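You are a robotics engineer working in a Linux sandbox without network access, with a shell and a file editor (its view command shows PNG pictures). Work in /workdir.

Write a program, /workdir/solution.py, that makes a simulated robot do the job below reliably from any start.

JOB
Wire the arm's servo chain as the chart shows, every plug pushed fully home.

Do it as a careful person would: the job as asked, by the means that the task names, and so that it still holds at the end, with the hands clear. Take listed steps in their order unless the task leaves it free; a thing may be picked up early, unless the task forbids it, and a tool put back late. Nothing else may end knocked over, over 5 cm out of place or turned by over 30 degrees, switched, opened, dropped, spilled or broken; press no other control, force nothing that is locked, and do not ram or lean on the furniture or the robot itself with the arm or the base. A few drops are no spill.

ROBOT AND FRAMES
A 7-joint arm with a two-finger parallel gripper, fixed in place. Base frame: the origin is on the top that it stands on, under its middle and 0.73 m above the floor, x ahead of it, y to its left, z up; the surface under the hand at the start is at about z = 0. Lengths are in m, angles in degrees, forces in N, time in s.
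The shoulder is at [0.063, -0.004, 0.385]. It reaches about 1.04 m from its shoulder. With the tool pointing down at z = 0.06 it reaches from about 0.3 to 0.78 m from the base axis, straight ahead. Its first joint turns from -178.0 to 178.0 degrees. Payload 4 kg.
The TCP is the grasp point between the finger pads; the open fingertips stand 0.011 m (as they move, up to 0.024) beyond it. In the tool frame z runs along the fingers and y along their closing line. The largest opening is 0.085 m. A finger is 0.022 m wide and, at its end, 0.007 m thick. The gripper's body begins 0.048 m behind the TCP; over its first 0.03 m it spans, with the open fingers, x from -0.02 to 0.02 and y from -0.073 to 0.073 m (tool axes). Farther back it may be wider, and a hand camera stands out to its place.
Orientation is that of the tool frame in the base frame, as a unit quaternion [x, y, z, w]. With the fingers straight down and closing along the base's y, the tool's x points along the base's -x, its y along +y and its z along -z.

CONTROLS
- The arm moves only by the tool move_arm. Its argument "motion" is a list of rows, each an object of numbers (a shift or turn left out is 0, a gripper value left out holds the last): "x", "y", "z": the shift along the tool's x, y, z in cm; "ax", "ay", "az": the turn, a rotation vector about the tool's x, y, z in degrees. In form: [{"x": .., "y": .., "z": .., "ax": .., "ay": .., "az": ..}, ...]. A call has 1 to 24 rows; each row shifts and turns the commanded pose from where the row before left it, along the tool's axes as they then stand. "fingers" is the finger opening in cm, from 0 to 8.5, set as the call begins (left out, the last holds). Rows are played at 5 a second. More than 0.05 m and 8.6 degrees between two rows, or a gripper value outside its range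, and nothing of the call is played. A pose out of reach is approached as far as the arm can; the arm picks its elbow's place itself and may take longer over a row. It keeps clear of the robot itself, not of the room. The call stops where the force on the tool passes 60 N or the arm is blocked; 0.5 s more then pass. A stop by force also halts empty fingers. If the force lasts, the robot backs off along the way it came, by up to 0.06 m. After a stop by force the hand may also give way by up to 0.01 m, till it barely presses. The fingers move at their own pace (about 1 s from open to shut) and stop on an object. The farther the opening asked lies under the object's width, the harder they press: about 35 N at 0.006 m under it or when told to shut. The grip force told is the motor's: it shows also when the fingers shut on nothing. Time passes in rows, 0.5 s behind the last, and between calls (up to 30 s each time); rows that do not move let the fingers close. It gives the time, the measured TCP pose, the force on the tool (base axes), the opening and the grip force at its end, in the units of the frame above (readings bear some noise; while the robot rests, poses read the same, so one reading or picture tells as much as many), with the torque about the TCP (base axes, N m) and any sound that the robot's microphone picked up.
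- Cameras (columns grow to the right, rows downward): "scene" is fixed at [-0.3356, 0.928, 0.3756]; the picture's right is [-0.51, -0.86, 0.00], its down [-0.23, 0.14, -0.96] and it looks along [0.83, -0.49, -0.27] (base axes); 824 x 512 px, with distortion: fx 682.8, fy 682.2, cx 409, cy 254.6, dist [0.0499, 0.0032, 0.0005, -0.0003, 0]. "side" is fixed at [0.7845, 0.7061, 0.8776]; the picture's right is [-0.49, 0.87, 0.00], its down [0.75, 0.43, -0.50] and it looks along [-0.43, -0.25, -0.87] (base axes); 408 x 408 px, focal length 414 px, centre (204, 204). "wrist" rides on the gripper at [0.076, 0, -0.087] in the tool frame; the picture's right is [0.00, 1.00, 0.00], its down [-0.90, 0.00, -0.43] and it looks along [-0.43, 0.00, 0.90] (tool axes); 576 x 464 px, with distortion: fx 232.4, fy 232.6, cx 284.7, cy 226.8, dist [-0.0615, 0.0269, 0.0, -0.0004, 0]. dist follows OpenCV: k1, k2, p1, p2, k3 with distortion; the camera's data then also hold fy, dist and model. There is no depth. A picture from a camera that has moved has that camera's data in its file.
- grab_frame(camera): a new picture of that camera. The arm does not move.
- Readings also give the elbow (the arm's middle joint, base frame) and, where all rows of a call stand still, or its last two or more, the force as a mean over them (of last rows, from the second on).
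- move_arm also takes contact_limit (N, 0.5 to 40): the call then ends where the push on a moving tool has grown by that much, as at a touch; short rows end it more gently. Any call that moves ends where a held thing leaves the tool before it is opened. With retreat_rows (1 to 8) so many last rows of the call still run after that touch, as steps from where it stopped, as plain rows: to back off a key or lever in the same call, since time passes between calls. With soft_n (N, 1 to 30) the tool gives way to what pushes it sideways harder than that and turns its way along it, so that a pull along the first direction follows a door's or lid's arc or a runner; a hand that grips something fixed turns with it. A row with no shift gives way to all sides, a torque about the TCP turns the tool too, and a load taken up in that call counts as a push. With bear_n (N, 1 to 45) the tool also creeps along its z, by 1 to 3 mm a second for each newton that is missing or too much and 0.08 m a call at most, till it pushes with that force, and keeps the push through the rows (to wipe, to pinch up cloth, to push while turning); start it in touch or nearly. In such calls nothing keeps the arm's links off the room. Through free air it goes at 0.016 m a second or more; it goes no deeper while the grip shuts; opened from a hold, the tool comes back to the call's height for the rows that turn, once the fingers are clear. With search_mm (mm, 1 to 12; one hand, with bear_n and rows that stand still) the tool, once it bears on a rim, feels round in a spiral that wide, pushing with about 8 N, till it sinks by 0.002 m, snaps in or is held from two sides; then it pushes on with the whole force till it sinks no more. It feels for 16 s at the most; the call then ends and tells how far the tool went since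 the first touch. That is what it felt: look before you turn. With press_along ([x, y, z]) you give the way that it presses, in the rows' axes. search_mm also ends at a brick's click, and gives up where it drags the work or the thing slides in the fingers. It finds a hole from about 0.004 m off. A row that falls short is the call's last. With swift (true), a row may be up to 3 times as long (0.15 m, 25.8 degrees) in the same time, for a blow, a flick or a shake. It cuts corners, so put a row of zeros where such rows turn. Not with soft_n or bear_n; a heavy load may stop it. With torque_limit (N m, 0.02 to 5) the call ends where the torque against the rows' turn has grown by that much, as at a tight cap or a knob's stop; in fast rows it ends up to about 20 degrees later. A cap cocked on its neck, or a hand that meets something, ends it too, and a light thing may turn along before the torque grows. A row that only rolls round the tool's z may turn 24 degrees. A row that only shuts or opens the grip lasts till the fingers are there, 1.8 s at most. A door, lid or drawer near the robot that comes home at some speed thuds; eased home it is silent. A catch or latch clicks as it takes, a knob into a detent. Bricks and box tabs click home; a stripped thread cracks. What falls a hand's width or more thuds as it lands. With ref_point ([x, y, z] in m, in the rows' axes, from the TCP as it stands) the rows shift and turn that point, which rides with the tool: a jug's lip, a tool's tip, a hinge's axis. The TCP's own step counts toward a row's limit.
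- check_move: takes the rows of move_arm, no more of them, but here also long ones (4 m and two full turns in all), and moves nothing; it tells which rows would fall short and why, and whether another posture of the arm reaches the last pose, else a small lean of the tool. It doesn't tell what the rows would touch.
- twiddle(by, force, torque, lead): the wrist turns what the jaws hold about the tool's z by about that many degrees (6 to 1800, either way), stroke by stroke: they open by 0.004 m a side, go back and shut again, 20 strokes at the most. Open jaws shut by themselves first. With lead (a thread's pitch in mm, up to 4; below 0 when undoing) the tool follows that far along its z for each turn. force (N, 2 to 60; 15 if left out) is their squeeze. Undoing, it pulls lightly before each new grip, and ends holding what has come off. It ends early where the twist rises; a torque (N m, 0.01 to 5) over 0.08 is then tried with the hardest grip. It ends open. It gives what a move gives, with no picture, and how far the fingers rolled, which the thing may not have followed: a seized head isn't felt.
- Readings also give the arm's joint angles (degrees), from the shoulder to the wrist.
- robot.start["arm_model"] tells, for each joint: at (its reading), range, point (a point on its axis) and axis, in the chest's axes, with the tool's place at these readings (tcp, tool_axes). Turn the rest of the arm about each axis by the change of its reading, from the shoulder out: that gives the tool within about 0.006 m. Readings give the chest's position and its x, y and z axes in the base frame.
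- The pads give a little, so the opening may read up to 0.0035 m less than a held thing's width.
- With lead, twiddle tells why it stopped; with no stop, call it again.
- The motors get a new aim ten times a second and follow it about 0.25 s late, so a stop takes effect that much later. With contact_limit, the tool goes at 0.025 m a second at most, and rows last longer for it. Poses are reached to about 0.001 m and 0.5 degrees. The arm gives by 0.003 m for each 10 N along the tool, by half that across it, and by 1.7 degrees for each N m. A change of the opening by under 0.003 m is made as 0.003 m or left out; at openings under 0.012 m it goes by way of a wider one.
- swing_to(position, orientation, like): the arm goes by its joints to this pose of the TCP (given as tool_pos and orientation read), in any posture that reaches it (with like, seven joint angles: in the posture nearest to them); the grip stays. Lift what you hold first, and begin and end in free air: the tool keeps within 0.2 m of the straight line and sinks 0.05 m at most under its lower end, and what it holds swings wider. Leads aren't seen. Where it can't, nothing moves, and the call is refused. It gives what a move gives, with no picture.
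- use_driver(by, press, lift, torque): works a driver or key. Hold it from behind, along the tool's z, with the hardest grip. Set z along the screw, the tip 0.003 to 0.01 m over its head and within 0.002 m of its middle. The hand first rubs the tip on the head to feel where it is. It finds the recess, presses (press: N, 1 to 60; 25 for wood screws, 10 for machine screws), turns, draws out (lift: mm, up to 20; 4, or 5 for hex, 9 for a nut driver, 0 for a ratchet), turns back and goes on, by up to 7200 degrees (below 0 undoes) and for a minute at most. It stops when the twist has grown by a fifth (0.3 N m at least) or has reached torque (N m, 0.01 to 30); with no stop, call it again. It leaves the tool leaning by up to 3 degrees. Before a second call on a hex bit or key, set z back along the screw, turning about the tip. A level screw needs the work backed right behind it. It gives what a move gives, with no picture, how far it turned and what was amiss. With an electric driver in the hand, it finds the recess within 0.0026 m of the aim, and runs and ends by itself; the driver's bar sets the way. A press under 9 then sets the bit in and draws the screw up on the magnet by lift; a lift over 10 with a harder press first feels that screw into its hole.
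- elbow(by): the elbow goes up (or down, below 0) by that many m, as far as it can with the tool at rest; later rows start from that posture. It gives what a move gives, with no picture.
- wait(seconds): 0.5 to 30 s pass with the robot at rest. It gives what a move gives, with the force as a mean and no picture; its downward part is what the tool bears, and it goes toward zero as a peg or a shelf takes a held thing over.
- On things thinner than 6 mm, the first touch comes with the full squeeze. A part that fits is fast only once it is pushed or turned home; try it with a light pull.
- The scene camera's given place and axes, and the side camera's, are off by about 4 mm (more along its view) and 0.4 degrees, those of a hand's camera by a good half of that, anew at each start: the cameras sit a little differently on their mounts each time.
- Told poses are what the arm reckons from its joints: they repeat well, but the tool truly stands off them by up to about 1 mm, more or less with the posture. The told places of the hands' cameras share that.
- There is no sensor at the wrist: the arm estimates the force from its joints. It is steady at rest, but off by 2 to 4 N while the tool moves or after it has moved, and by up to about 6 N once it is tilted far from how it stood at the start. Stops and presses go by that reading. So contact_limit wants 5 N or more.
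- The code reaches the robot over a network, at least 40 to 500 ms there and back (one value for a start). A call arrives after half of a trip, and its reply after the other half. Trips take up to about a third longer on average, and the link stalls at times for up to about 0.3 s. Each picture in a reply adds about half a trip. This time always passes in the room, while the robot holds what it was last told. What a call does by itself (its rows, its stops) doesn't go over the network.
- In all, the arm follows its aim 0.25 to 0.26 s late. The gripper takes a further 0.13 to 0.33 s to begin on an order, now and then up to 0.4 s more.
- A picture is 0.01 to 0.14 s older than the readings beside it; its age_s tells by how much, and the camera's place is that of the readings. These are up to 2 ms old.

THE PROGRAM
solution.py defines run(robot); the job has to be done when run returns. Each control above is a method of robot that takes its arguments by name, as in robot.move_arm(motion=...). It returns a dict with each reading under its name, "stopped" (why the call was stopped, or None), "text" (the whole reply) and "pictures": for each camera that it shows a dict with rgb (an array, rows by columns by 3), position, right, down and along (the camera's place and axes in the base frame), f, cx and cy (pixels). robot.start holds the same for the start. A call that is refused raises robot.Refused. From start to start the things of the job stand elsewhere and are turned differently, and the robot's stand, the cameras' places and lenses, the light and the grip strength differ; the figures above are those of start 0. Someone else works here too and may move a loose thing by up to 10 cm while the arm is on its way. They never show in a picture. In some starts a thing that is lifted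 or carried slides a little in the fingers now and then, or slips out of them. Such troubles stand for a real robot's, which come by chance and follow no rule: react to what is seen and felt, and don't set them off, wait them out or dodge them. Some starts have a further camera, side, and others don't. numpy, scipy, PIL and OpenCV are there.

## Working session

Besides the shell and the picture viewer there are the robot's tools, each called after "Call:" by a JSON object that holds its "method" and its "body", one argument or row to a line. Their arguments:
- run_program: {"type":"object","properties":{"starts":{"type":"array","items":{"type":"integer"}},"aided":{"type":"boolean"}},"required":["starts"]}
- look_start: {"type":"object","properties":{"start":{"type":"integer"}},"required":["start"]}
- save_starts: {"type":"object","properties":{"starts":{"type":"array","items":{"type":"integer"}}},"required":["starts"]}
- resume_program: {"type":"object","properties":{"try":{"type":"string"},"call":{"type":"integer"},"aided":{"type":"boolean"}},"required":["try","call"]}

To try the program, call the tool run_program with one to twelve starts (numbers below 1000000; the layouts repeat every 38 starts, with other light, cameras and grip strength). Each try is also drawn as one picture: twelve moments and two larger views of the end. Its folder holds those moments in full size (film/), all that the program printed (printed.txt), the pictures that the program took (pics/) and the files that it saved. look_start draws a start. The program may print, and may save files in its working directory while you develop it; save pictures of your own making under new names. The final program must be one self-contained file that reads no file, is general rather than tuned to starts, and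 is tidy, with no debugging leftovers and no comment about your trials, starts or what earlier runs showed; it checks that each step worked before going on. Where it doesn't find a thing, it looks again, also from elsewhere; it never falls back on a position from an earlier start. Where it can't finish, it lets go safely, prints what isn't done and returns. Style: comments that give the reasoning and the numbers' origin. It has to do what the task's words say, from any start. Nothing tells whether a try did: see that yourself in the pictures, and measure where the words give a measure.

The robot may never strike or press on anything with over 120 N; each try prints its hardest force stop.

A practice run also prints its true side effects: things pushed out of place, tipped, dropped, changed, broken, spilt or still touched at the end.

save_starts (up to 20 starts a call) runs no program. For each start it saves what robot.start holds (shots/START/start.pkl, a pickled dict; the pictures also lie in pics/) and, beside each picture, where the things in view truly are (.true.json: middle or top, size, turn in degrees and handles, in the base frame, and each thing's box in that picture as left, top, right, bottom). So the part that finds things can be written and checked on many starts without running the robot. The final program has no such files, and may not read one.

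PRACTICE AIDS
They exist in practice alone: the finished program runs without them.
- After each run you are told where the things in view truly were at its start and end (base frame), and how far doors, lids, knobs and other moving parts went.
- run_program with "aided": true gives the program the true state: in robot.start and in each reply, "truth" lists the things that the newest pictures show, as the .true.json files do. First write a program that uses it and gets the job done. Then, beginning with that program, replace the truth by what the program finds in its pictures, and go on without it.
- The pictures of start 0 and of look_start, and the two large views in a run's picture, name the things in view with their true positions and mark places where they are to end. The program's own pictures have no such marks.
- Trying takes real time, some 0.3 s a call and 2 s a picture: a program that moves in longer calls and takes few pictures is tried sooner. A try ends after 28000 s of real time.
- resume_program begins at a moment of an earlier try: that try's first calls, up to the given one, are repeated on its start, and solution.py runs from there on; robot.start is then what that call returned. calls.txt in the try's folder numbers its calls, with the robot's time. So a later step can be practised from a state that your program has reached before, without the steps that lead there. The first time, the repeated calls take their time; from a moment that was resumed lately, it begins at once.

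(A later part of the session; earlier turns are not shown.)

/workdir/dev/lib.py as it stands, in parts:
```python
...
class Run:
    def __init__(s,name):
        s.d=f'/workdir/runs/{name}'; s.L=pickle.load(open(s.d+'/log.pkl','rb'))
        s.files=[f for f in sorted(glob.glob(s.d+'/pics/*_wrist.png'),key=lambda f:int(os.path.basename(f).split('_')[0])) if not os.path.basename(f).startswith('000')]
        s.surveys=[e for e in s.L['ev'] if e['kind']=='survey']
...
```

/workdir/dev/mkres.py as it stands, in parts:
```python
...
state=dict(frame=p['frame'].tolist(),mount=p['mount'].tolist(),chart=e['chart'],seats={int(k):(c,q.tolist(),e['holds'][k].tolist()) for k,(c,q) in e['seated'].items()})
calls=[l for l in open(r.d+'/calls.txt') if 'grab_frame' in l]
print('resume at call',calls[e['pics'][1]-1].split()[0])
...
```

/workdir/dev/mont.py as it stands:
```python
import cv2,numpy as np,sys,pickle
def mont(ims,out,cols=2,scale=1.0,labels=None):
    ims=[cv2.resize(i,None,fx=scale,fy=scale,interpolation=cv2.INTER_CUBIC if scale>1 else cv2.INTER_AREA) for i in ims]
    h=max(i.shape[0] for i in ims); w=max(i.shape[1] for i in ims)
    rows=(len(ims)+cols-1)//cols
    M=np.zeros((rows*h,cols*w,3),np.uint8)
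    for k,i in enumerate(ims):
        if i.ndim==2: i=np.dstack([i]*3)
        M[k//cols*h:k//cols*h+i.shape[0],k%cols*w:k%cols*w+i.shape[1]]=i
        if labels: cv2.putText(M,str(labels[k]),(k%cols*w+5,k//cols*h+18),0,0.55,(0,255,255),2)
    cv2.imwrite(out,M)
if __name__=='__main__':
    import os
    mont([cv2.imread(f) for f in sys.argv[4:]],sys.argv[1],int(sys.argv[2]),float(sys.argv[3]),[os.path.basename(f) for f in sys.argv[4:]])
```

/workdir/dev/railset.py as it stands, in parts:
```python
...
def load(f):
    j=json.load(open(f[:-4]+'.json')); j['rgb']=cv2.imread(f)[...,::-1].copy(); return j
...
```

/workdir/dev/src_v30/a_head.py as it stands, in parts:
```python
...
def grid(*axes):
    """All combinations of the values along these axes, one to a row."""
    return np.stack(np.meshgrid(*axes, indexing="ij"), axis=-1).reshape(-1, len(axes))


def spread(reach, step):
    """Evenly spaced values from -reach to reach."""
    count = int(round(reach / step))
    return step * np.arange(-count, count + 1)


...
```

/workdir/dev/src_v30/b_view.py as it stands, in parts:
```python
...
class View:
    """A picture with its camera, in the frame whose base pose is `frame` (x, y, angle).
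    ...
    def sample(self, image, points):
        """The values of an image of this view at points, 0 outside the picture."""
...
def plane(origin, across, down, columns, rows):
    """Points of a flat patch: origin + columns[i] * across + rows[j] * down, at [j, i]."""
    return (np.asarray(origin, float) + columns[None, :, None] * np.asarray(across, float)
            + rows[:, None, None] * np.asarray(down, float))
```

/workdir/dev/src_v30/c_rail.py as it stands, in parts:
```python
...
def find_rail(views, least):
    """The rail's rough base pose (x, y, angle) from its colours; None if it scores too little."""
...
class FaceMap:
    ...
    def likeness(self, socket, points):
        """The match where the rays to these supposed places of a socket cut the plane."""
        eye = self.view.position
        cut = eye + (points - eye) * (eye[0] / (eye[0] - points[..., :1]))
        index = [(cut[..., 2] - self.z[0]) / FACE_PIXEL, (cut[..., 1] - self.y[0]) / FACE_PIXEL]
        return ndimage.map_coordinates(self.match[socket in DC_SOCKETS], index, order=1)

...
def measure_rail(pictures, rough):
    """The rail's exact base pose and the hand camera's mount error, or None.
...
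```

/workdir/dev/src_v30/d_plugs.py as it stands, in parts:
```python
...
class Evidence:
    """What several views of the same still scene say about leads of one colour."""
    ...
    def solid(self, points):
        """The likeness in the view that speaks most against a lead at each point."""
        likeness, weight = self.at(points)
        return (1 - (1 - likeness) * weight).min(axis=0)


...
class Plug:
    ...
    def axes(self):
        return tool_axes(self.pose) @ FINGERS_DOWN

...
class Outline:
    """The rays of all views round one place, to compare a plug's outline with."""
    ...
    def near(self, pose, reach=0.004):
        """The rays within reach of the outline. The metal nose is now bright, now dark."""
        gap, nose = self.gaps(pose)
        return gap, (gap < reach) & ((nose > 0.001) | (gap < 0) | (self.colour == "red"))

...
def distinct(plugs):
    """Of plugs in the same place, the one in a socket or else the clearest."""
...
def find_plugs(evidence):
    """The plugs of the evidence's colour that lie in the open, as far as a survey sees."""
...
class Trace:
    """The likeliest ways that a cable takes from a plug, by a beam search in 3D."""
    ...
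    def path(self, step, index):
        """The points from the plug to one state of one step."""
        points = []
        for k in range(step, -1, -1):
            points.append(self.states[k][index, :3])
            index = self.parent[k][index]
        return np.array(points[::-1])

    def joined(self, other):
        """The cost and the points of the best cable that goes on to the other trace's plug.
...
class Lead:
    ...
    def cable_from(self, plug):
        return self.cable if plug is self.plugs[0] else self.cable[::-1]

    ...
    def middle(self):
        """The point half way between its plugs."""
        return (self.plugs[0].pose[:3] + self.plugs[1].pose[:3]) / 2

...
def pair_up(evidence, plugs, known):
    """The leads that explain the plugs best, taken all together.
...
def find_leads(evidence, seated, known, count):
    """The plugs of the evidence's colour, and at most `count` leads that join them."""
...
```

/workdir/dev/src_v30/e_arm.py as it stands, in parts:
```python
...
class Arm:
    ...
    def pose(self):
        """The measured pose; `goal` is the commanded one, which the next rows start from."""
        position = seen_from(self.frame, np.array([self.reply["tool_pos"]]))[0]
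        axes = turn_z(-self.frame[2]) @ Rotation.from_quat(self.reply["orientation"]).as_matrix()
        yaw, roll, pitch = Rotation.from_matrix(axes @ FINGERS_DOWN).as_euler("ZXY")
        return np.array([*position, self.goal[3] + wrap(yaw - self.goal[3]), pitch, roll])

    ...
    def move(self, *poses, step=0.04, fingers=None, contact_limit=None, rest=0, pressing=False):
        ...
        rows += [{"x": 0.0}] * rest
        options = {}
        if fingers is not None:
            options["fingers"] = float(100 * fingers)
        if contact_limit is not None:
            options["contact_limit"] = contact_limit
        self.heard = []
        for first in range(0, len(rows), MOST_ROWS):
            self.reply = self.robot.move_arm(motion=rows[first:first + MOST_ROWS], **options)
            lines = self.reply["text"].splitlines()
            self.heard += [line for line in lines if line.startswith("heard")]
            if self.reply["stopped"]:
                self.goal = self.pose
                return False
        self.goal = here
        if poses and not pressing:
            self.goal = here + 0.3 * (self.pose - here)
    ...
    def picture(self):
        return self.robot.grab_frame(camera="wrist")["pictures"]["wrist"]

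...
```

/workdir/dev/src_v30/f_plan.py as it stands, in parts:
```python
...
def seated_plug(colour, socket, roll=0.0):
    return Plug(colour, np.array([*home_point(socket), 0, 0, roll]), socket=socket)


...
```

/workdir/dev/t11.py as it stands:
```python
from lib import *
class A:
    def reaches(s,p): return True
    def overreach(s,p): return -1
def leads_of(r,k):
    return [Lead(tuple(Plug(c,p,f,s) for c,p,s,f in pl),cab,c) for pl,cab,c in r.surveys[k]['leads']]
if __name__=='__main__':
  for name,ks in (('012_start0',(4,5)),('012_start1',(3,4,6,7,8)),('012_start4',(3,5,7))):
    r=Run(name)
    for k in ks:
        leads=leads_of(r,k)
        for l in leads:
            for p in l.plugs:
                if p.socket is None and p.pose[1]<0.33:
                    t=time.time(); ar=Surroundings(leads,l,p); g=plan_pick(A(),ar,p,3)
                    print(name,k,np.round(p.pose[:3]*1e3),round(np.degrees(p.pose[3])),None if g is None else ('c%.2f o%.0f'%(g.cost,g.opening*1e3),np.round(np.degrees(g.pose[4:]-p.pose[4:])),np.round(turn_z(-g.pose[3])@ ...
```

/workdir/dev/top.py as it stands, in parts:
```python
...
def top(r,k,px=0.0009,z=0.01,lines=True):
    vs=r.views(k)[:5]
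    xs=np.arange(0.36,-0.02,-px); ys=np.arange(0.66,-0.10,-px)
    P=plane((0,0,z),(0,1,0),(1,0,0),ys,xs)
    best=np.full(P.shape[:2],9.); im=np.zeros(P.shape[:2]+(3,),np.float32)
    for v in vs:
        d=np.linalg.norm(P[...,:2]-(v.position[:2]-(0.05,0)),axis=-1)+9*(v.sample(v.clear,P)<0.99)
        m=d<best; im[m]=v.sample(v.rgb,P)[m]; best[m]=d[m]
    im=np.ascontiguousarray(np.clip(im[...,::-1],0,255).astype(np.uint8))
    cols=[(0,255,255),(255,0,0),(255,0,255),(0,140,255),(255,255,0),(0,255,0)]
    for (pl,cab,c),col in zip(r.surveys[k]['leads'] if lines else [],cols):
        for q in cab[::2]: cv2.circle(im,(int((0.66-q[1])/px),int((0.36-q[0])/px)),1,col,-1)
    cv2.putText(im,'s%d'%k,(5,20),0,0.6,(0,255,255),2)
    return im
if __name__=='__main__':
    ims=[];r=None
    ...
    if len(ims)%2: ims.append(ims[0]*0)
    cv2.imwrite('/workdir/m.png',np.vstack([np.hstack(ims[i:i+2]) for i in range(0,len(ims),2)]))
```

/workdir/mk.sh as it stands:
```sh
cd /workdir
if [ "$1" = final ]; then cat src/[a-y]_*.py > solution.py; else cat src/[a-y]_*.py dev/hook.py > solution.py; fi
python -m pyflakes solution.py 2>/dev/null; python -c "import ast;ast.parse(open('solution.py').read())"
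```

```bash
cd /workdir/dev && cat > clean.py <<'E'
from lib import *
import re
from top import top
class Clean:
    """A run of the final build: surveys are rebuilt from calls.txt and the pictures."""
    def __init__(s,name):
        s.d=f'/workdir/runs/{name}'
        s.files=[f for f in sorted(glob.glob(s.d+'/pics/*_wrist.png'),key=lambda f:int(os.path.basename(f).split('_')[0])) if not os.path.basename(f).startswith('000')]
        L=[l.split() for l in open(s.d+'/calls.txt')]
        s.code=''.join({'move_arm':'m','grab_frame':'G','elbow':'e'}[l[3]] for l in L)
        s.call=[i+1 for i,c in enumerate(s.code) if c=='G']
        cache=s.d+'/frame.pkl'
        if not os.path.exists(cache):
            rough=find_rail([View(s.pic(0))],0.4)
            pickle.dump(measure_rail([s.pic(i) for i in range(1,6)],rough),open(cache,'wb'))
        s.frame,s.mount=pickle.load(open(cache,'rb'))
        high=[i for i in range(6,len(s.files)) if s.meta(i)['position'][2]>0.262]
        s.surveys=[];cur=[]
        for i in high:
            if cur and s.call[i]-s.call[cur[-1]]>3: s.surveys.append(cur);cur=[]
            cur.append(i)
        s.surveys.append(cur)
        s.surveys=[dict(pics=(c[0],c[-1]+1),leads=[]) for c in s.surveys if len(c)>=5]
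    def meta(s,i): return json.load(open(s.files[i][:-3]+'json'))
    def pic(s,i): return dict(s.meta(i),rgb=cv2.imread(s.files[i])[...,::-1].copy())
    def view(s,i): return View(s.pic(i),s.frame,s.mount)
    def views(s,k): return [s.view(i) for i in range(*s.surveys[k]['pics'])]
def part(r,k,y0=0.68,y1=0.34,px=0.0009,z=0.008):
    vs=r.views(k)[:5]
    xs=np.arange(0.30,-0.0,-px); ys=np.arange(y0,y1,-px)
    P=plane((0,0,z),(0,1,0),(1,0,0),ys,xs)
    best=np.full(P.shape[:2],9.); im=np.zeros(P.shape[:2]+(3,),np.float32)
    for v in vs:
        d=np.linalg.norm(P[...,:2]-(v.position[:2]+(0.06,0)),axis=-1)+9*(v.sample(v.clear,P)<0.99)
        m=d<best; im[m]=v.sample(v.rgb,P)[m]; best[m]=d[m]
    im=np.ascontiguousarray(np.clip(im[...,::-1],0,255).astype(np.uint8))
    cols=[(0,255,255),(255,0,0),(255,0,255),(0,140,255),(255,255,0),(0,255,0)]
    for (pl,cab,c),col in zip(r.surveys[k]['leads'],cols):
        for q in cab[::2]: cv2.circle(im,(int((y0-q[1])/px),int((0.30-q[0])/px)),1,col,-1)
    cv2.putText(im,'s%d'%k,(5,20),0,0.6,(0,255,255),2)
    return im
def sheet(ims,n=4):
    ims=ims+[ims[0]*0]*(-len(ims)%n)
    cv2.imwrite('/workdir/m.png',np.vstack([np.hstack(ims[i:i+n]) for i in range(0,len(ims),n)]))
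if __name__=='__main__':
    r=Clean(sys.argv[1]); print([(k,s['pics'],r.call[s['pics'][1]-1]) for k,s in enumerate(r.surveys)])
    sheet([part(r,int(k),float(sys.argv[2]),float(sys.argv[2])-0.34) for k in sys.argv[3:]])
E
python clean.py 034_start149 0.68 0 6 7 8 9 10 11 12 13 14 15 16 17 18 19 20
```

```text
[(0, (6, 11), 24), (1, (13, 18), 50), (2, (20, 25), 76), (3, (27, 32), 101), (4, (34, 39), 127), (5, (41, 46), 153), (6, (48, 53), 179), (7, (55, 60), 205), (8, (62, 67), 231), (9, (67, 72), 250), (10, (74, 84), 281), (11, (84, 94), 310), (12, (94, 99), 329), (13, (99, 109), 358), (14, (109, 114), 377), (15, (114, 119), 396), (16, (119, 124), 415), (17, (124, 129), 434), (18, (129, 134), 453), (19, (134, 139), 472), (20, (139, 144), 491), (21, (144, 149), 510), (22, (149, 154), 529)]
```

View /workdir/m.png

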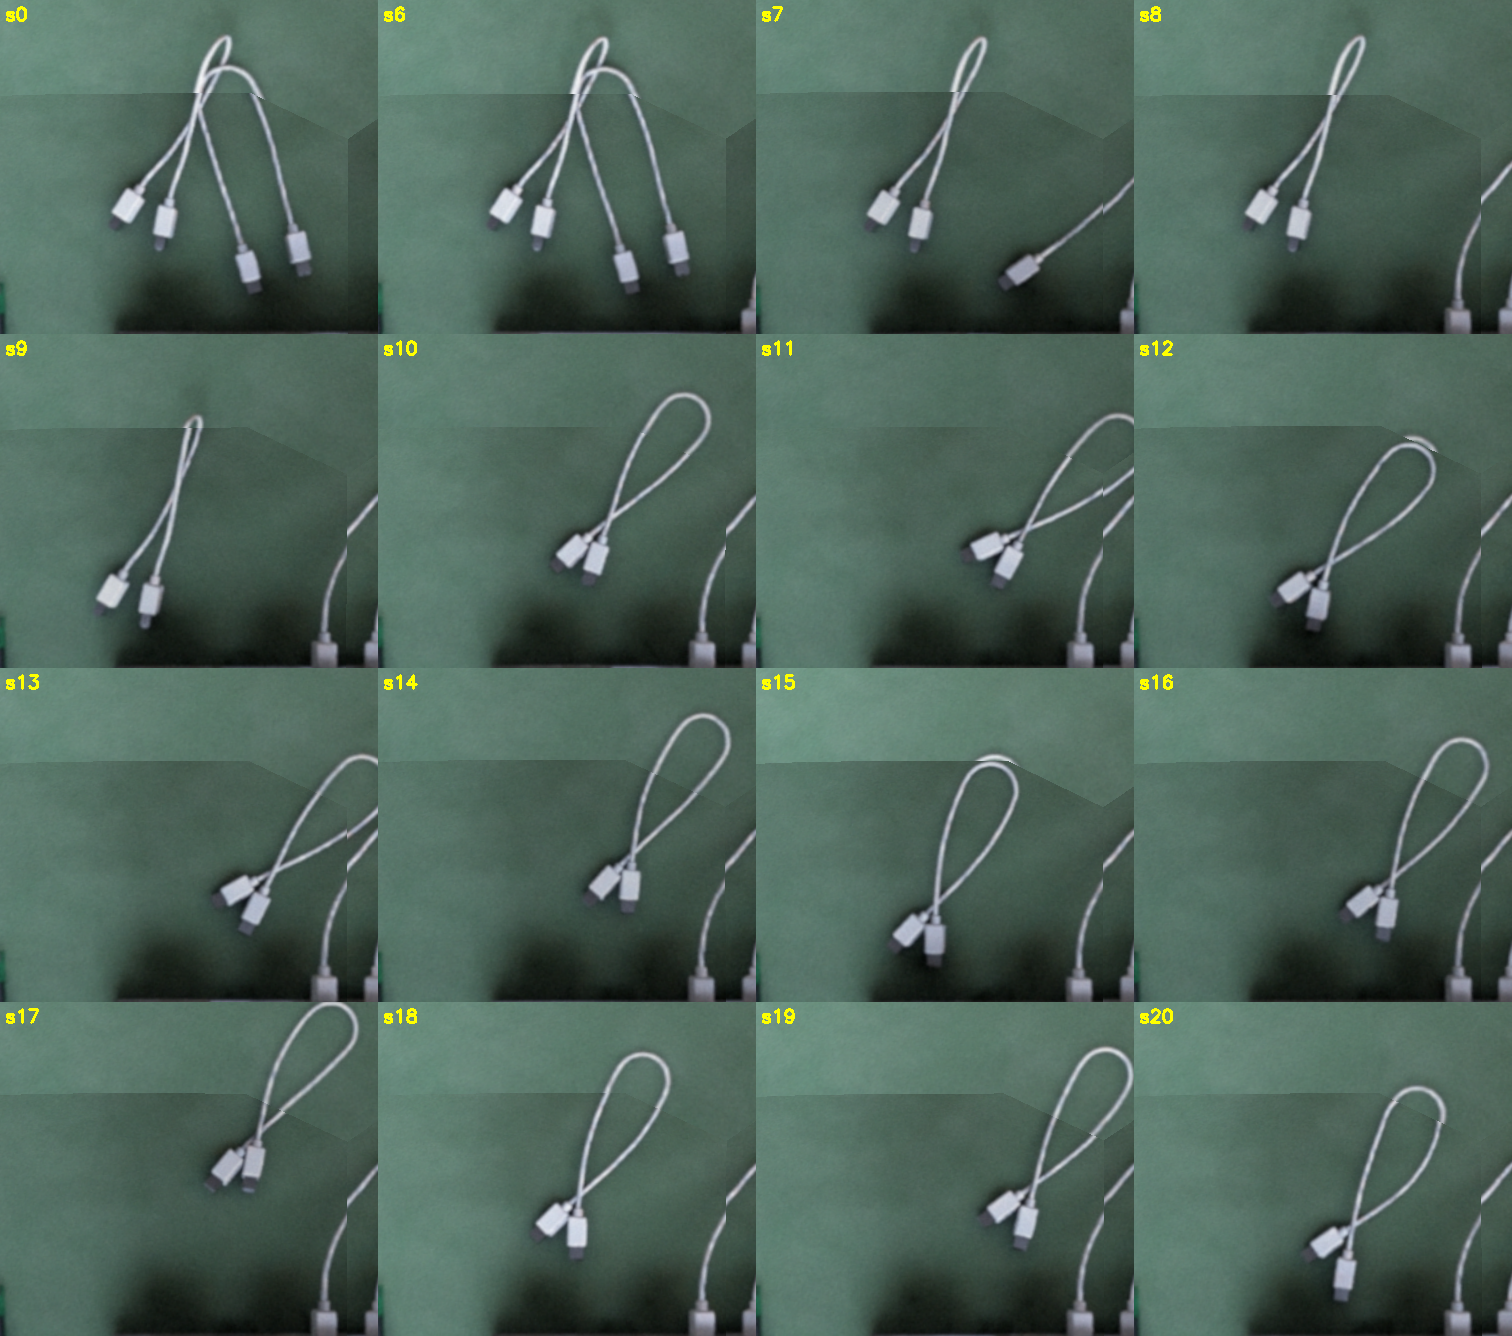

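```bash
cd /workdir/dev && cat mkres.py; cat t43.py; cat > t50.py <<'E'
from clean import *
r=Clean('034_start149')
out={}
for k in range(int(sys.argv[1]),23,2):
    vs=r.views(k)[:5]
    seated=[seated_plug('white',s) for s in (2,3,4,5,6,7)] if k>=8 else []
    if k<8 and k: continue
    ev=Evidence(vs,'white'); pl,leads=find_leads(ev,seated,[],4)
    out[k]=(pl,leads)
    for l in leads:
        if l.middle[1]>0.46:
            d=distance.cdist(l.cable[:30,:2],l.cable[::-1][:30,:2]); i,j=np.unravel_index(d.argmin(),d.shape)
            st=np.diff(l.cable,axis=0); a=np.unwrap(np.arctan2(st[:,1],st[:,0]))
            print(k,'cost %.0f'%l.cost,[(np.round(p.pose[:3]*1e3),np.round(np.degrees(p.pose[3:])),round(p.fit,2)) for p in l.plugs],'turn %.0f'%np.degrees(a[-1]-a[0]),'d %.1f'%(d.min()*1e3),i,j)
            print('    ',np.round(l.cable[:24:2,2]*1e3),np.round(l.cable[::-1][:24:2,2]*1e3))
pickle.dump(out,open('t50_%s.pkl'%sys.argv[1],'wb'))
E
(python t50.py 0 > o0.txt & python t50.py 9 > o1.txt; wait); cat o0.txt o1.txt | sed 's/array//g; s/np.float32//g'
```

```text
# usage: mkres.py RUN survey_index body.py  -> solution.py that restores the state of that survey and runs body(job,arm,say)
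from lib import *
import subprocess
r=Run(sys.argv[1]); e=r.surveys[int(sys.argv[2])]; p=r.L['pics'][e['pics'][1]-1]
state=dict(frame=p['frame'].tolist(),mount=p['mount'].tolist(),chart=e['chart'],seats={int(k):(c,q.tolist(),e['holds'][k].tolist()) for k,(c,q) in e['seated'].items()})
calls=[l for l in open(r.d+'/calls.txt') if 'grab_frame' in l]
print('resume at call',calls[e['pics'][1]-1].split()[0])
subprocess.run(['sh','/workdir/mk.sh'])
body=open(sys.argv[3]).read() if len(sys.argv)>3 else 'def body(job,arm,say): job.work()\n'
open('/workdir/solution.py','a').write('\nSTATE=%r\n'%state+body+'''
def EXPERIMENT(env):
    global _run
    def _r(robot):
        arm=Arm(robot); arm.use_frame(STATE['frame']); arm.mount=np.array(STATE['mount']); arm.goal[3]=wrap(arm.goal[3])
        job=Job(arm,STATE['chart'])
        for k,(c,q,h) in STATE['seats'].items(): job.seats[k]=Seat(Plug(c,np.array(q),socket=k),np.array(h))
        body(job,arm,env['say']); print(job.faults())
    _run=_r
''')
from t11 import *
import re
# replay next_move on logged surveys and print where the choice differs
for name in sys.argv[1:]:
    r=Run(name); st=int(name.split('start')[1])
    d=[p for p in glob.glob('../shots/*/start.pkl') if int(p.split('/')[2])%38==st%38][0]
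    class R: start=pickle.load(open(d,'rb'))
    arm=Arm(R); arm.use_frame(r.L['pics'][-1]['frame']); arm.goal[3]=0
    txt=open(r.d+'/trace.txt').read(); out=[]
    for k,s in enumerate(r.surveys):
        m=re.search(r'survey %d pics[^\n]*\n(?:[^\n]*re\d[^\n]*\n)? *[\d.]+ next (\d+)<-'%k,txt)
        if not m: continue
        j=Job(arm,s['chart']); j.leads=leads_of(r,k); j.plugs=[p for l in j.leads for p in l.plugs]
        j.seats={p.socket:Seat(p,None) for p in j.plugs if p.socket is not None}
        t=time.time(); l,p,so=j.next_move(); g=plan_pick(arm,j.around(p),p,so)
        out.append('%s%s'%(m.group(1),'' if int(m.group(1))==so else '>%d'%so)+('' if g else '*'))
    print(name,' '.join(out))
0 cost 31 [(([100., 532.,   8.]), ([-10.,   0.,   0.]), (0.91)), (([115., 564.,   8.]), ([-33.,   0.,   0.]), (0.9))] turn 157 d 3.8 29 29
     [ 8.  8.  9. 12. 15. 19. 23. 27. 31. 34. 34. 33.] [8. 8. 7. 5. 3. 2. 2. 2. 2. 2. 2. 2.]
8 cost 33 [(([115., 565.,   8.]), ([-35.,   0.,   0.]), (0.97)), (([100., 531.,   8.]), ([-11.,   0.,   0.]), (0.91))] turn 197 d 1.6 23 23
     [8. 8. 8. 6. 5. 4. 3. 2. 2. 2. 2. 3.] [ 8.  9. 12. 14. 18. 21. 24. 26. 29. 30. 30. 29.]
12 cost 7 [(([ 73., 534.,   8.]), ([-55.,   0.,   0.]), (0.78)), (([ 58., 514.,   8.]), ([-10.,   0.,   0.]), (0.75))] turn 218 d 1.2 3 3
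     [8. 8. 8. 5. 2. 2. 3. 3. 3. 4. 4. 4.] [8. 8. 8. 8. 8. 8. 8. 8. 6. 4. 2. 2.]
14 cost 8 [(([107., 474.,   8.]), ([-42.,   0.,   0.]), (0.72)), (([105., 453.,   8.]), ([-3.,  0.,  0.]), (0.7))] turn 220 d 1.8 2 1
     [8. 8. 8. 8. 8. 8. 8. 6. 4. 2. 2. 2.] [8. 8. 8. 6. 4. 2. 2. 2. 2. 2. 2. 2.]
16 cost 8 [(([ 90., 473.,   8.]), ([-52.,   0.,   0.]), (0.76)), (([ 81., 453.,   8.]), ([-5.,  0.,  0.]), (0.7))] turn 220 d 2.4 2 1
     [8. 7. 5. 3. 2. 2. 2. 2. 2. 2. 2. 2.] [8. 8. 8. 8. 8. 8. 8. 8. 6. 4. 3. 2.]
18 cost 8 [(([ 93., 501.,   8.]), ([1., 0., 0.]), (0.71)), (([104., 521.,   8.]), ([-47.,   0.,   0.]), (0.71))] turn -228 d 2.3 2 1
     [8. 8. 8. 8. 8. 8. 8. 6. 5. 4. 3. 2.] [8. 8. 8. 7. 5. 3. 2. 2. 2. 2. 2. 2.]
20 cost 8 [(([ 57., 491.,   8.]), ([-5.,  0.,  0.]), (0.82)), (([ 85., 505.,   8.]), ([-56.,   0.,   0.]), (0.81))] turn -223 d 2.2 4 1
     [8. 8. 8. 8. 8. 8. 8. 8. 8. 8. 8. 8.] [8. 8. 8. 8. 6. 4. 2. 2. 2. 2. 2. 2.]
22 cost 8 [(([ 65., 470.,   8.]), ([-3.,  0.,  0.]), (0.78)), (([ 89., 484.,   8.]), ([-54.,   0.,   0.]), (0.76))] turn -231 d 0.2 3 0
     [8. 8. 8. 8. 8. 8. 8. 8. 8. 6. 5. 4.] [8. 8. 8. 8. 8. 6. 4. 2. 2. 2. 2. 2.]
9 cost 41 [(([ 69., 578.,   8.]), ([-31.,   0.,   0.]), (0.97)), (([ 62., 545.,   8.]), ([-7.,  0.,  0.]), (0.84))] turn 204 d 0.4 26 26
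     [8. 8. 8. 7. 5. 3. 2. 2. 2. 2. 2. 2.] [ 8.  8.  9. 12. 16. 20. 24. 28. 32. 35. 38. 41.]
15 cost 7 [(([ 67., 539.,   8.]), ([-46.,   0.,   0.]), (0.7)), (([ 58., 518.,   8.]), ([2., 0., 0.]), (0.69))] turn 229 d 0.4 1 1
     [8. 8. 8. 6. 4. 3. 2. 2. 2. 2. 2. 2.] [8. 8. 8. 8. 8. 8. 6. 5. 4. 3. 2. 2.]
17 cost 8 [(([151., 474.,   8.]), ([-41.,   0.,   0.]), (0.74)), (([155., 452.,   8.]), ([-8.,  0.,  0.]), (0.73))] turn 212 d 1.4 4 1
     [8. 8. 6. 4. 3. 2. 2. 2. 2. 2. 2. 2.] [8. 8. 8. 6. 5. 4. 3. 2. 2. 2. 2. 2.]
```

```bash
cd /workdir/dev && grep survey ../runs/035_start149/trace.txt | cut -c1-110 && python - <<'E'
from clean import *
r=Run('035_start149')
ims=[]
for k in (0,1,9,10,11,12,13,14,15,16,17,18):
    im=part(r,k,0.68,0.34)
    for pl,cab,c in r.surveys[k]['leads']:
        for col,pose,so,fit in pl:
            if pose[1]>0.46:
                cv2.circle(im,(int((0.68-pose[1])/0.0009),int((0.30-pose[0])/0.0009)),9,(0,0,255),1); print(k,np.round(pose[:3]*1e3),round(fit,2),round(c))
    ims.append(im)
sheet(ims)
E
```

```text
  34.8 survey 0 pics 6 11 cpu 11 q3=30 costs [6, 7, 10, 32, 9] [] gaps 
  85.2 survey 1 pics 11 16 cpu 12 q3=-10 costs [6, 8, 11, 26, 9] [] gaps 
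 135.8 survey 2 pics 19 24 cpu 11 q3=-4 costs [7, 7, 10, 33, 9] [[3]] gaps 3:0.5
 187.5 survey 3 pics 27 32 cpu 12 q3=-9 costs [7, 7, 11, 29, 9] [[3, 6]] gaps 3:1.5 6:1.2
 245.9 survey 4 pics 35 40 cpu 12 q3=-6 costs [7, 7, 7, 42, 9] [[3, 6], [5]] gaps 3:1.5 6:1.0 5:1.0
 298.8 survey 5 pics 43 48 cpu 13 q3=-1 costs [7, 9, 8, 37, 9] [[3, 6], [2, 5]] gaps 3:1.5 6:0.2 5:0.5 2:1.5
 356.2 survey 6 pics 51 56 cpu 13 q3=7 costs [8, 9, 8, 35, 10] [[3, 6], [2, 5], [1]] gaps 3:0.5 6:0.8 5:0.2 2:
 412.0 survey 7 pics 59 64 cpu 14 q3=15 costs [7, 8, 7, 37, 11] [[3, 6], [2, 5], [0, 1]] gaps 3:1.2 6:0.2 5:0.
 474.5 survey 8 pics 67 72 cpu 12 q3=14 costs [7, 8, 9, 40, 12] [[4], [3, 6], [2, 5], [0, 1]] gaps 3:0.2 6:1.2
 525.5 survey 9 pics 75 80 cpu 17 q3=6 costs [7, 8, 9, 35, 10] [[3, 6], [4, 7], [2, 5], [0, 1]] gaps 3:0.2 6:0
 577.4 survey 10 pics 80 85 cpu 13 q3=1 costs [8, 8, 9, 36, 11] [[3, 6], [4, 7], [2, 5], [0, 1]] gaps 3:0.0 6:
 622.4 survey 11 pics 85 90 cpu 12 q3=2 costs [7, 8, 9, 34, 11] [[3, 6], [4, 7], [2, 5], [0, 1]] gaps 3:0.2 6:
 667.2 survey 12 pics 90 95 cpu 14 q3=4 costs [8, 8, 9, 36, 11] [[4, 7], [3, 6], [2, 5], [0, 1]] gaps 3:0.0 6:
 706.8 survey 13 pics 97 102 cpu 14 q3=41 costs [7, 7, 8, 28, 11] [[4, 7], [3, 6], [2, 5], [0, 1]] gaps 3:0.0 
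 755.1 survey 14 pics 102 107 cpu 14 q3=8 costs [7, 8, 9, 30, 11] [[3, 6], [4, 7], [2, 5], [0, 1]] gaps 3:0.0 
 796.5 survey 15 pics 109 114 cpu 12 q3=51 costs [7, 8, 8, 26, 10] [[3, 6], [4, 7], [2, 5], [0, 1]] gaps 3:0.5
 847.3 survey 16 pics 114 119 cpu 12 q3=6 costs [7, 7, 9, 12, 11] [[3, 6], [4, 7], [2, 5], [0, 1]] gaps 3:0.2 
 967.8 survey 17 pics 119 134 cpu 70 q3=-5 costs [8, 8, 8, 7, 10] [[3, 6], [4, 7], [2, 5], [0, 1]] gaps 3:0.0 
1029.0 survey 18 pics 134 139 cpu 9 q3=-9 costs [7, 7, 8, 7, 11] [[3, 6], [4, 7], [2, 5], [0, 1]] gaps 3:0.0 6
1080.8 survey 19 pics 142 147 cpu 12 q3=-4 costs [7, 8, 8, 9, 10] [[3, 6], [4, 7], [8], [2, 5], [0, 1]] gaps 3
1137.0 survey 20 pics 150 155 cpu 11 q3=2 costs [7, 8, 8, 9, 11] [[3, 6], [4, 7], [8, 9], [2, 5], [0, 1]] gaps
1356.6 survey 21 pics 155 160 cpu 10 q3=2 costs [8, 8, 8, 8, 11] [[3, 6], [4, 7], [2, 5], [8, 9], [0, 1]] gaps
0 [115. 566.   8.] 0.89 32
0 [101. 533.   8.] 0.88 32
1 [115. 563.   8.] 0.93 26
1 [107. 539.   8.] 0.83 26
9 [107. 539.   8.] 0.85 35
9 [115. 564.   8.] 0.77 35
10 [270. 492.   8.] 0.57 36
10 [236. 501.   8.] 0.56 36
11 [238. 502.   8.] 0.68 34
11 [267. 492.   8.] 0.64 34
12 [220. 499.  29.] 0.73 36
12 [269. 495.   8.] 0.57 36
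13 [227. 497.  31.] 0.68 28
13 [269. 496.   8.] 0.57 28
14 [245. 511.  -0.] 0.81 30
14 [271. 499.   8.] 0.62 30
15 [247. 507.   8.] 0.66 26
15 [270. 500.   8.] 0.62 26
16 [102. 545.   8.] 0.72 12
16 [113. 558.   8.] 0.67 12
17 [ 83. 508.   8.] 0.76 7
17 [101. 511.   8.] 0.74 7
18 [146. 500.   8.] 0.95 7
18 [ 84. 506.   8.] 0.93 7
```

View /workdir/m.png

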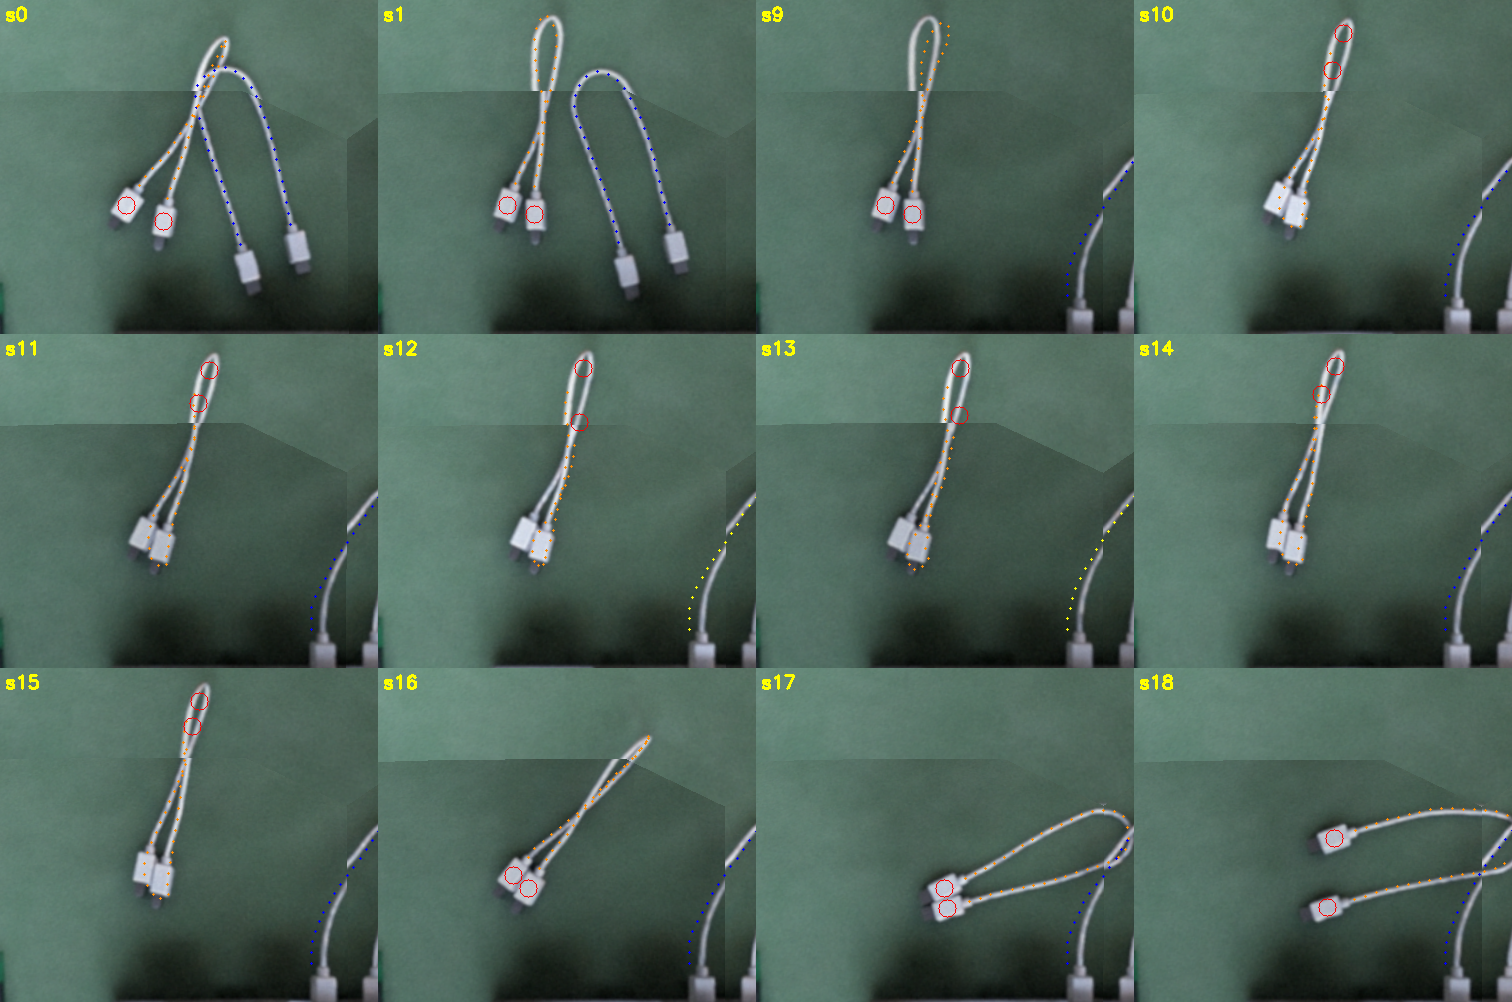

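```bash
cd /workdir/dev && cat > t51.py <<'E'
from clean import *
def stats(ev,p):
    o=Outline(ev,p.pose[:3],0.0015); gap,near=o.near(p.pose)
    ins=o.likeness[near&(gap<-0.001)]; ar=o.likeness[near&(gap>0.0015)]
    pts=p.pose[:3]+grid(spread(0.010,0.005),spread(0.005,0.005),spread(0.004,0.004))@p.axes.T
    return ins.mean(),ar.mean(),ev.solid(pts).mean()
if __name__=='__main__':
  r=Run('035_start149')
  for k in map(int,sys.argv[1:]):
    ev=Evidence(r.views(k)[:5],'white')
    pl=[p for p in distinct(find_plugs(ev)) if p.pose[1]>0.46]
    for p in pl: print(k,np.round(p.pose[:3]*1e3),np.round(np.degrees(p.pose[3:])),'fit %.2f'%p.fit,'in %.2f ar %.2f solid %.2f'%stats(ev,p))
    tr=[Trace(ev,p) for p in pl]
    print('   ',{(i,j):round(tr[i].joined(tr[j])[0]) for i,j in itertools.combinations(range(len(pl)),2)})
E
(python t51.py 9 10 11 12 > o0.txt & python t51.py 13 14 15 16 > o1.txt; wait); cat o0.txt o1.txt
```

```text
9 [107. 539.   8.] [2. 0. 0.] fit 0.85 in 0.99 ar 0.22 solid 1.00
9 [115. 564.   8.] [-18.   0.   0.] fit 0.77 in 0.99 ar 0.32 solid 0.99
9 [217. 522.  33.] [169.  -7. -22.] fit 0.56 in 0.70 ar 0.22 solid 0.71
    {(0, 1): 35, (0, 2): 4310, (1, 2): 4423}
10 [110. 534.   8.] [-14.   0.   0.] fit 0.74 in 1.00 ar 0.36 solid 1.00
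10 [220. 497.  28.] [-31.  12.  16.] fit 0.63 in 0.75 ar 0.23 solid 0.75
10 [270. 492.   8.] [148.   0.   0.] fit 0.57 in 0.64 ar 0.12 solid 0.65
10 [236. 501.   8.] [171.   0.   0.] fit 0.56 in 0.74 ar 0.23 solid 0.66
    {(0, 1): 1503, (0, 2): 6958, (0, 3): 5382, (1, 2): 2703, (1, 3): 1185, (2, 3): 36}
11 [110. 534.   8.] [-15.   0.   0.] fit 0.74 in 0.99 ar 0.36 solid 1.00
11 [238. 502.   8.] [171.   0.   0.] fit 0.68 in 0.74 ar 0.19 solid 0.75
11 [267. 492.   8.] [147.   0.   0.] fit 0.64 in 0.70 ar 0.09 solid 0.71
11 [228. 496.  25.] [ 2. -0. 19.] fit 0.58 in 0.75 ar 0.31 solid 0.79
    {(0, 1): 5541, (0, 2): 7367, (0, 3): 3398, (1, 2): 34, (1, 3): 6941, (2, 3): 6825}
12 [110. 534.   8.] [-14.   0.   0.] fit 0.73 in 1.00 ar 0.37 solid 1.00
12 [220. 499.  29.] [166. -10. -18.] fit 0.73 in 0.83 ar 0.16 solid 0.84
12 [119. 546.   8.] [-18.   0.   0.] fit 0.64 in 0.99 ar 0.54 solid 0.99
12 [269. 495.   8.] [144.   0.   0.] fit 0.57 in 0.61 ar 0.12 solid 0.57
    {(0, 1): 5059, (0, 2): 39, (0, 3): 5921, (1, 2): 5617, (1, 3): 36, (2, 3): 6319}
13 [109. 535.   8.] [-12.   0.   0.] fit 0.72 in 0.99 ar 0.40 solid 1.00
13 [227. 497.  31.] [165.  -6. -18.] fit 0.68 in 0.80 ar 0.20 solid 0.77
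13 [119. 548.   8.] [-24.   0.   0.] fit 0.66 in 0.99 ar 0.48 solid 1.00
13 [226. 503.  15.] [-4.  2. 19.] fit 0.65 in 0.74 ar 0.16 solid 0.72
13 [269. 496.   8.] [144.   0.   0.] fit 0.57 in 0.62 ar 0.15 solid 0.59
    {(0, 1): 6394, (0, 2): 34, (0, 3): 975, (0, 4): 6719, (1, 2): 6591, (1, 3): 4129, (1, 4): 28, (2, 3): 1881, (2, 4): 6945, (3, 4): 5214}
14 [245. 511.  -0.] [161.  -6. -19.] fit 0.81 in 0.86 ar 0.18 solid 0.84
14 [110. 536.   8.] [-8.  0.  0.] fit 0.72 in 0.99 ar 0.38 solid 1.00
14 [120. 549.   8.] [-11.   0.   0.] fit 0.68 in 0.99 ar 0.46 solid 0.99
14 [271. 499.   8.] [143.   0.   0.] fit 0.62 in 0.67 ar 0.14 solid 0.68
14 [194. 517.  17.] [-17.  12.  18.] fit 0.62 in 0.64 ar 0.04 solid 0.41
    {(0, 1): 7166, (0, 2): 6977, (0, 3): 30, (0, 4): 2500, (1, 2): 33, (1, 3): 7493, (1, 4): 718, (2, 3): 7531, (2, 4): 749, (3, 4): 3868}
15 [110. 535.   8.] [-9.  0.  0.] fit 0.72 in 0.99 ar 0.40 solid 1.00
15 [247. 507.   8.] [163.   0.   0.] fit 0.66 in 0.73 ar 0.11 solid 0.82
15 [270. 500.   8.] [146.   0.   0.] fit 0.62 in 0.68 ar 0.16 solid 0.69
    {(0, 1): 6101, (0, 2): 7406, (1, 2): 26}
16 [102. 545.   8.] [-30.   0.   0.] fit 0.72 in 0.99 ar 0.36 solid 1.00
16 [113. 558.   8.] [-38.   0.   0.] fit 0.67 in 0.99 ar 0.48 solid 0.99
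    {(0, 1): 12}
```

```bash
cd /workdir/dev && cat > t52.py <<'E'
from clean import *
from t51 import stats
names=sorted(os.path.basename(os.path.dirname(f)) for f in glob.glob('../runs/0[23]*/log.pkl') if int(f.split('/')[2][:3])>=27)
out=[]
for name in names[int(sys.argv[1])::2]:
    r=Run(name)
    for k in range(0,len(r.surveys),2):
        s=r.surveys[k]
        if s['pics'][1]-s['pics'][0]!=5: continue
        loose=[(col,pose,fit,c) for pl,cab,c in s['leads'] for col,pose,so,fit in pl if so is None]
        if not loose: continue
        vs=r.views(k); E={c:Evidence(vs,c) for c in {l[0] for l in loose}}
        for col,pose,fit,c in loose:
            out.append((name,k,col,pose,fit,c,*stats(E[col],Plug(col,pose))))
pickle.dump(out,open('t52_%s.pkl'%sys.argv[1],'wb'))
E
(python t52.py 0 & python t52.py 1; wait); python - <<'E'
import pickle,numpy as np
o=pickle.load(open('t52_0.pkl','rb'))+pickle.load(open('t52_1.pkl','rb'))
for col in('white','red'):
    a=np.array([x[6] for x in o if x[2]==col]); print(col,len(a),np.round(np.percentile(a,[0,0.5,1,2,5,10,25,50]),2))
for x in sorted(o,key=lambda x:x[6])[:40]: print(x[0],x[1],x[2],np.round(x[3][:3]*1e3),'fit %.2f cost %.0f in %.2f ar %.2f sol %.2f'%x[4:])
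E
```

```text
white 1235 [0.03 0.12 0.26 0.83 0.92 0.94 0.97 0.98]
red 288 [0.   0.   0.   0.   0.93 0.95 0.96 0.97]
028_start67 4 red [189.  24.   8.] fit 0.95 cost 10 in 0.00 ar 0.00 sol 0.00
028_start67 4 red [181.  73.   8.] fit 0.95 cost 10 in 0.00 ar 0.00 sol 0.00
028_start67 6 red [181.  73.   8.] fit 0.95 cost 10 in 0.00 ar 0.00 sol 0.00
028_start67 6 red [189.  24.   8.] fit 0.95 cost 10 in 0.00 ar 0.00 sol 0.00
028_start67 8 red [189.  24.   8.] fit 0.96 cost 10 in 0.00 ar 0.00 sol 0.00
028_start67 8 red [181.  73.   8.] fit 0.95 cost 10 in 0.00 ar 0.00 sol 0.00
028_start67 10 red [184.  24.   8.] fit 0.96 cost 9 in 0.00 ar 0.00 sol 0.00
028_start67 0 white [ 45. 445.   8.] fit 0.93 cost 7 in 0.03 ar 0.04 sol 0.00
028_start67 0 white [160. 383.   8.] fit 0.89 cost 8 in 0.04 ar 0.03 sol 0.00
028_start67 4 white [ 72. 436.   8.] fit 0.84 cost 7 in 0.04 ar 0.09 sol 0.00
028_start67 6 white [90. 72.  8.] fit 0.87 cost 11 in 0.04 ar 0.04 sol 0.00
028_start67 6 white [ 72. 436.   8.] fit 0.83 cost 7 in 0.05 ar 0.06 sol 0.00
028_start67 8 white [89. 72.  8.] fit 0.86 cost 11 in 0.08 ar 0.07 sol 0.00
028_start67 10 red [108. 173.   8.] fit 0.89 cost 9 in 0.11 ar 0.12 sol 0.00
028_start67 4 white [118. 328.   8.] fit 0.84 cost 7 in 0.12 ar 0.12 sol 0.00
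028_start67 4 white [ 76. 302.   8.] fit 0.89 cost 8 in 0.12 ar 0.15 sol 0.00
028_start67 4 white [90. 73.  8.] fit 0.86 cost 11 in 0.17 ar 0.11 sol 0.00
028_start67 0 red [189.  24.   8.] fit 0.95 cost 10 in 0.17 ar 0.01 sol 0.00
028_start67 0 red [181.  73.   8.] fit 0.96 cost 10 in 0.19 ar 0.01 sol 0.00
028_start67 0 white [ 50. 397.   8.] fit 0.93 cost 7 in 0.22 ar 0.07 sol 0.00
028_start67 0 white [90. 73.  8.] fit 0.86 cost 11 in 0.23 ar 0.09 sol 0.00
028_start67 8 white [103. 119.   8.] fit 0.89 cost 11 in 0.25 ar 0.22 sol 0.00
028_start67 6 white [104. 119.   8.] fit 0.93 cost 11 in 0.26 ar 0.15 sol 0.00
028_start67 0 white [ 76. 302.   8.] fit 0.92 cost 8 in 0.28 ar 0.06 sol 0.00
028_start67 0 white [144. 338.   8.] fit 0.94 cost 8 in 0.29 ar 0.03 sol 0.00
028_start67 6 white [117. 330.   8.] fit 0.90 cost 7 in 0.30 ar 0.24 sol 0.00
028_start67 4 white [ 93. 257.   8.] fit 0.92 cost 8 in 0.38 ar 0.36 sol 0.00
028_start67 0 white [ 93. 257.   8.] fit 0.92 cost 8 in 0.41 ar 0.18 sol 0.00
028_start67 4 white [103. 119.   8.] fit 0.93 cost 11 in 0.43 ar 0.22 sol 0.00
028_start67 0 white [103. 119.   8.] fit 0.93 cost 11 in 0.46 ar 0.16 sol 0.00
035_start149 12 white [269. 495.   8.] fit 0.57 cost 36 in 0.61 ar 0.12 sol 0.57
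035_start149 10 white [270. 492.   8.] fit 0.57 cost 36 in 0.64 ar 0.12 sol 0.65
035_start149 14 white [271. 499.   8.] fit 0.62 cost 30 in 0.67 ar 0.14 sol 0.68
035_start149 10 white [236. 501.   8.] fit 0.56 cost 36 in 0.74 ar 0.23 sol 0.66
035_start149 12 white [220. 499.  29.] fit 0.73 cost 36 in 0.83 ar 0.16 sol 0.84
029_start115 22 white [ 27. 214.   8.] fit 0.65 cost 8 in 0.83 ar 0.26 sol 0.48
035_start149 14 white [245. 511.  -0.] fit 0.81 cost 30 in 0.86 ar 0.18 sol 0.84
030_start128 2 white [113. 145.   8.] fit 0.83 cost 13 in 0.86 ar 0.04 sol 0.83
030_start128 2 white [ 82. 108.   8.] fit 0.83 cost 13 in 0.87 ar 0.05 sol 0.87
030_start128 0 white [113. 145.   8.] fit 0.83 cost 13 in 0.87 ar 0.05 sol 0.85
```

```bash
cd /workdir/dev && cat > t53.py <<'E'
from clean import *
r=Clean('034_start149')
res={}
for k in range(10+int(sys.argv[1]),23,2):
    vs=r.views(k)[:5]
    ev=Evidence(vs,'white')
    pl=distinct([p for p in find_plugs(ev) if p.pose[0]>0.04 and p.pose[1]>0.42])
    leads=pair_up(ev,pl,[])
    if not leads: print(k,'none',[np.round(p.pose[:3]*1e3) for p in pl]); continue
    l=min(leads,key=lambda l:l.cost); res[k]=l
    a,b=sorted(l.plugs,key=lambda p:-p.pose[3])
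    out=[]
    for lo,hi in((0,12),(0,20),(4,16),(6,24)):
        z=[]
        for p in(a,b):
            c=l.cable_from(p)[lo:hi]
            cloud=c[:,None]+grid(spread(0.003,0.001),spread(0.003,0.001),spread(0.007,0.001))
            w=ev.solid(cloud)**2
            z.append((c[:,2].mean(),(w*cloud[...,2]).sum()/w.sum()))
        out.append('%.1f/%.1f'%tuple(1e3*(np.array(z[0])-z[1])))
    print(k,round(l.cost),out)
pickle.dump(res,open('t53_%s.pkl'%sys.argv[1],'wb'))
E
(python t53.py 0 > o0.txt & python t53.py 1 > o1.txt; wait); cat o0.txt o1.txt
```

```text
10 none [array([106., 492.,   8.])]
12 7 ['2.4/2.3', '2.5/2.3', '3.9/3.0', '2.2/2.7']
14 none [array([105., 453.,   8.])]
16 8 ['3.3/2.5', '3.5/2.7', '4.8/3.9', '3.5/3.0']
18 8 ['1.4/2.0', '2.2/2.4', '2.9/3.7', '2.5/3.4']
20 8 ['1.1/3.3', '2.7/3.7', '2.8/4.9', '4.2/4.4']
22 8 ['0.4/2.0', '2.1/2.6', '2.0/3.3', '2.8/2.9']
11 none [array([106., 459.,   8.])]
13 none [array([102., 458.,   8.])]
15 7 ['1.8/0.9', '2.0/0.9', '2.9/1.7', '2.2/1.5']
17 none [array([155., 452.,   8.])]
19 8 ['0.9/2.1', '2.5/2.7', '2.4/3.4', '3.7/3.5']
21 8 ['2.0/2.6', '2.7/3.0', '3.6/4.1', '3.2/3.2']
```

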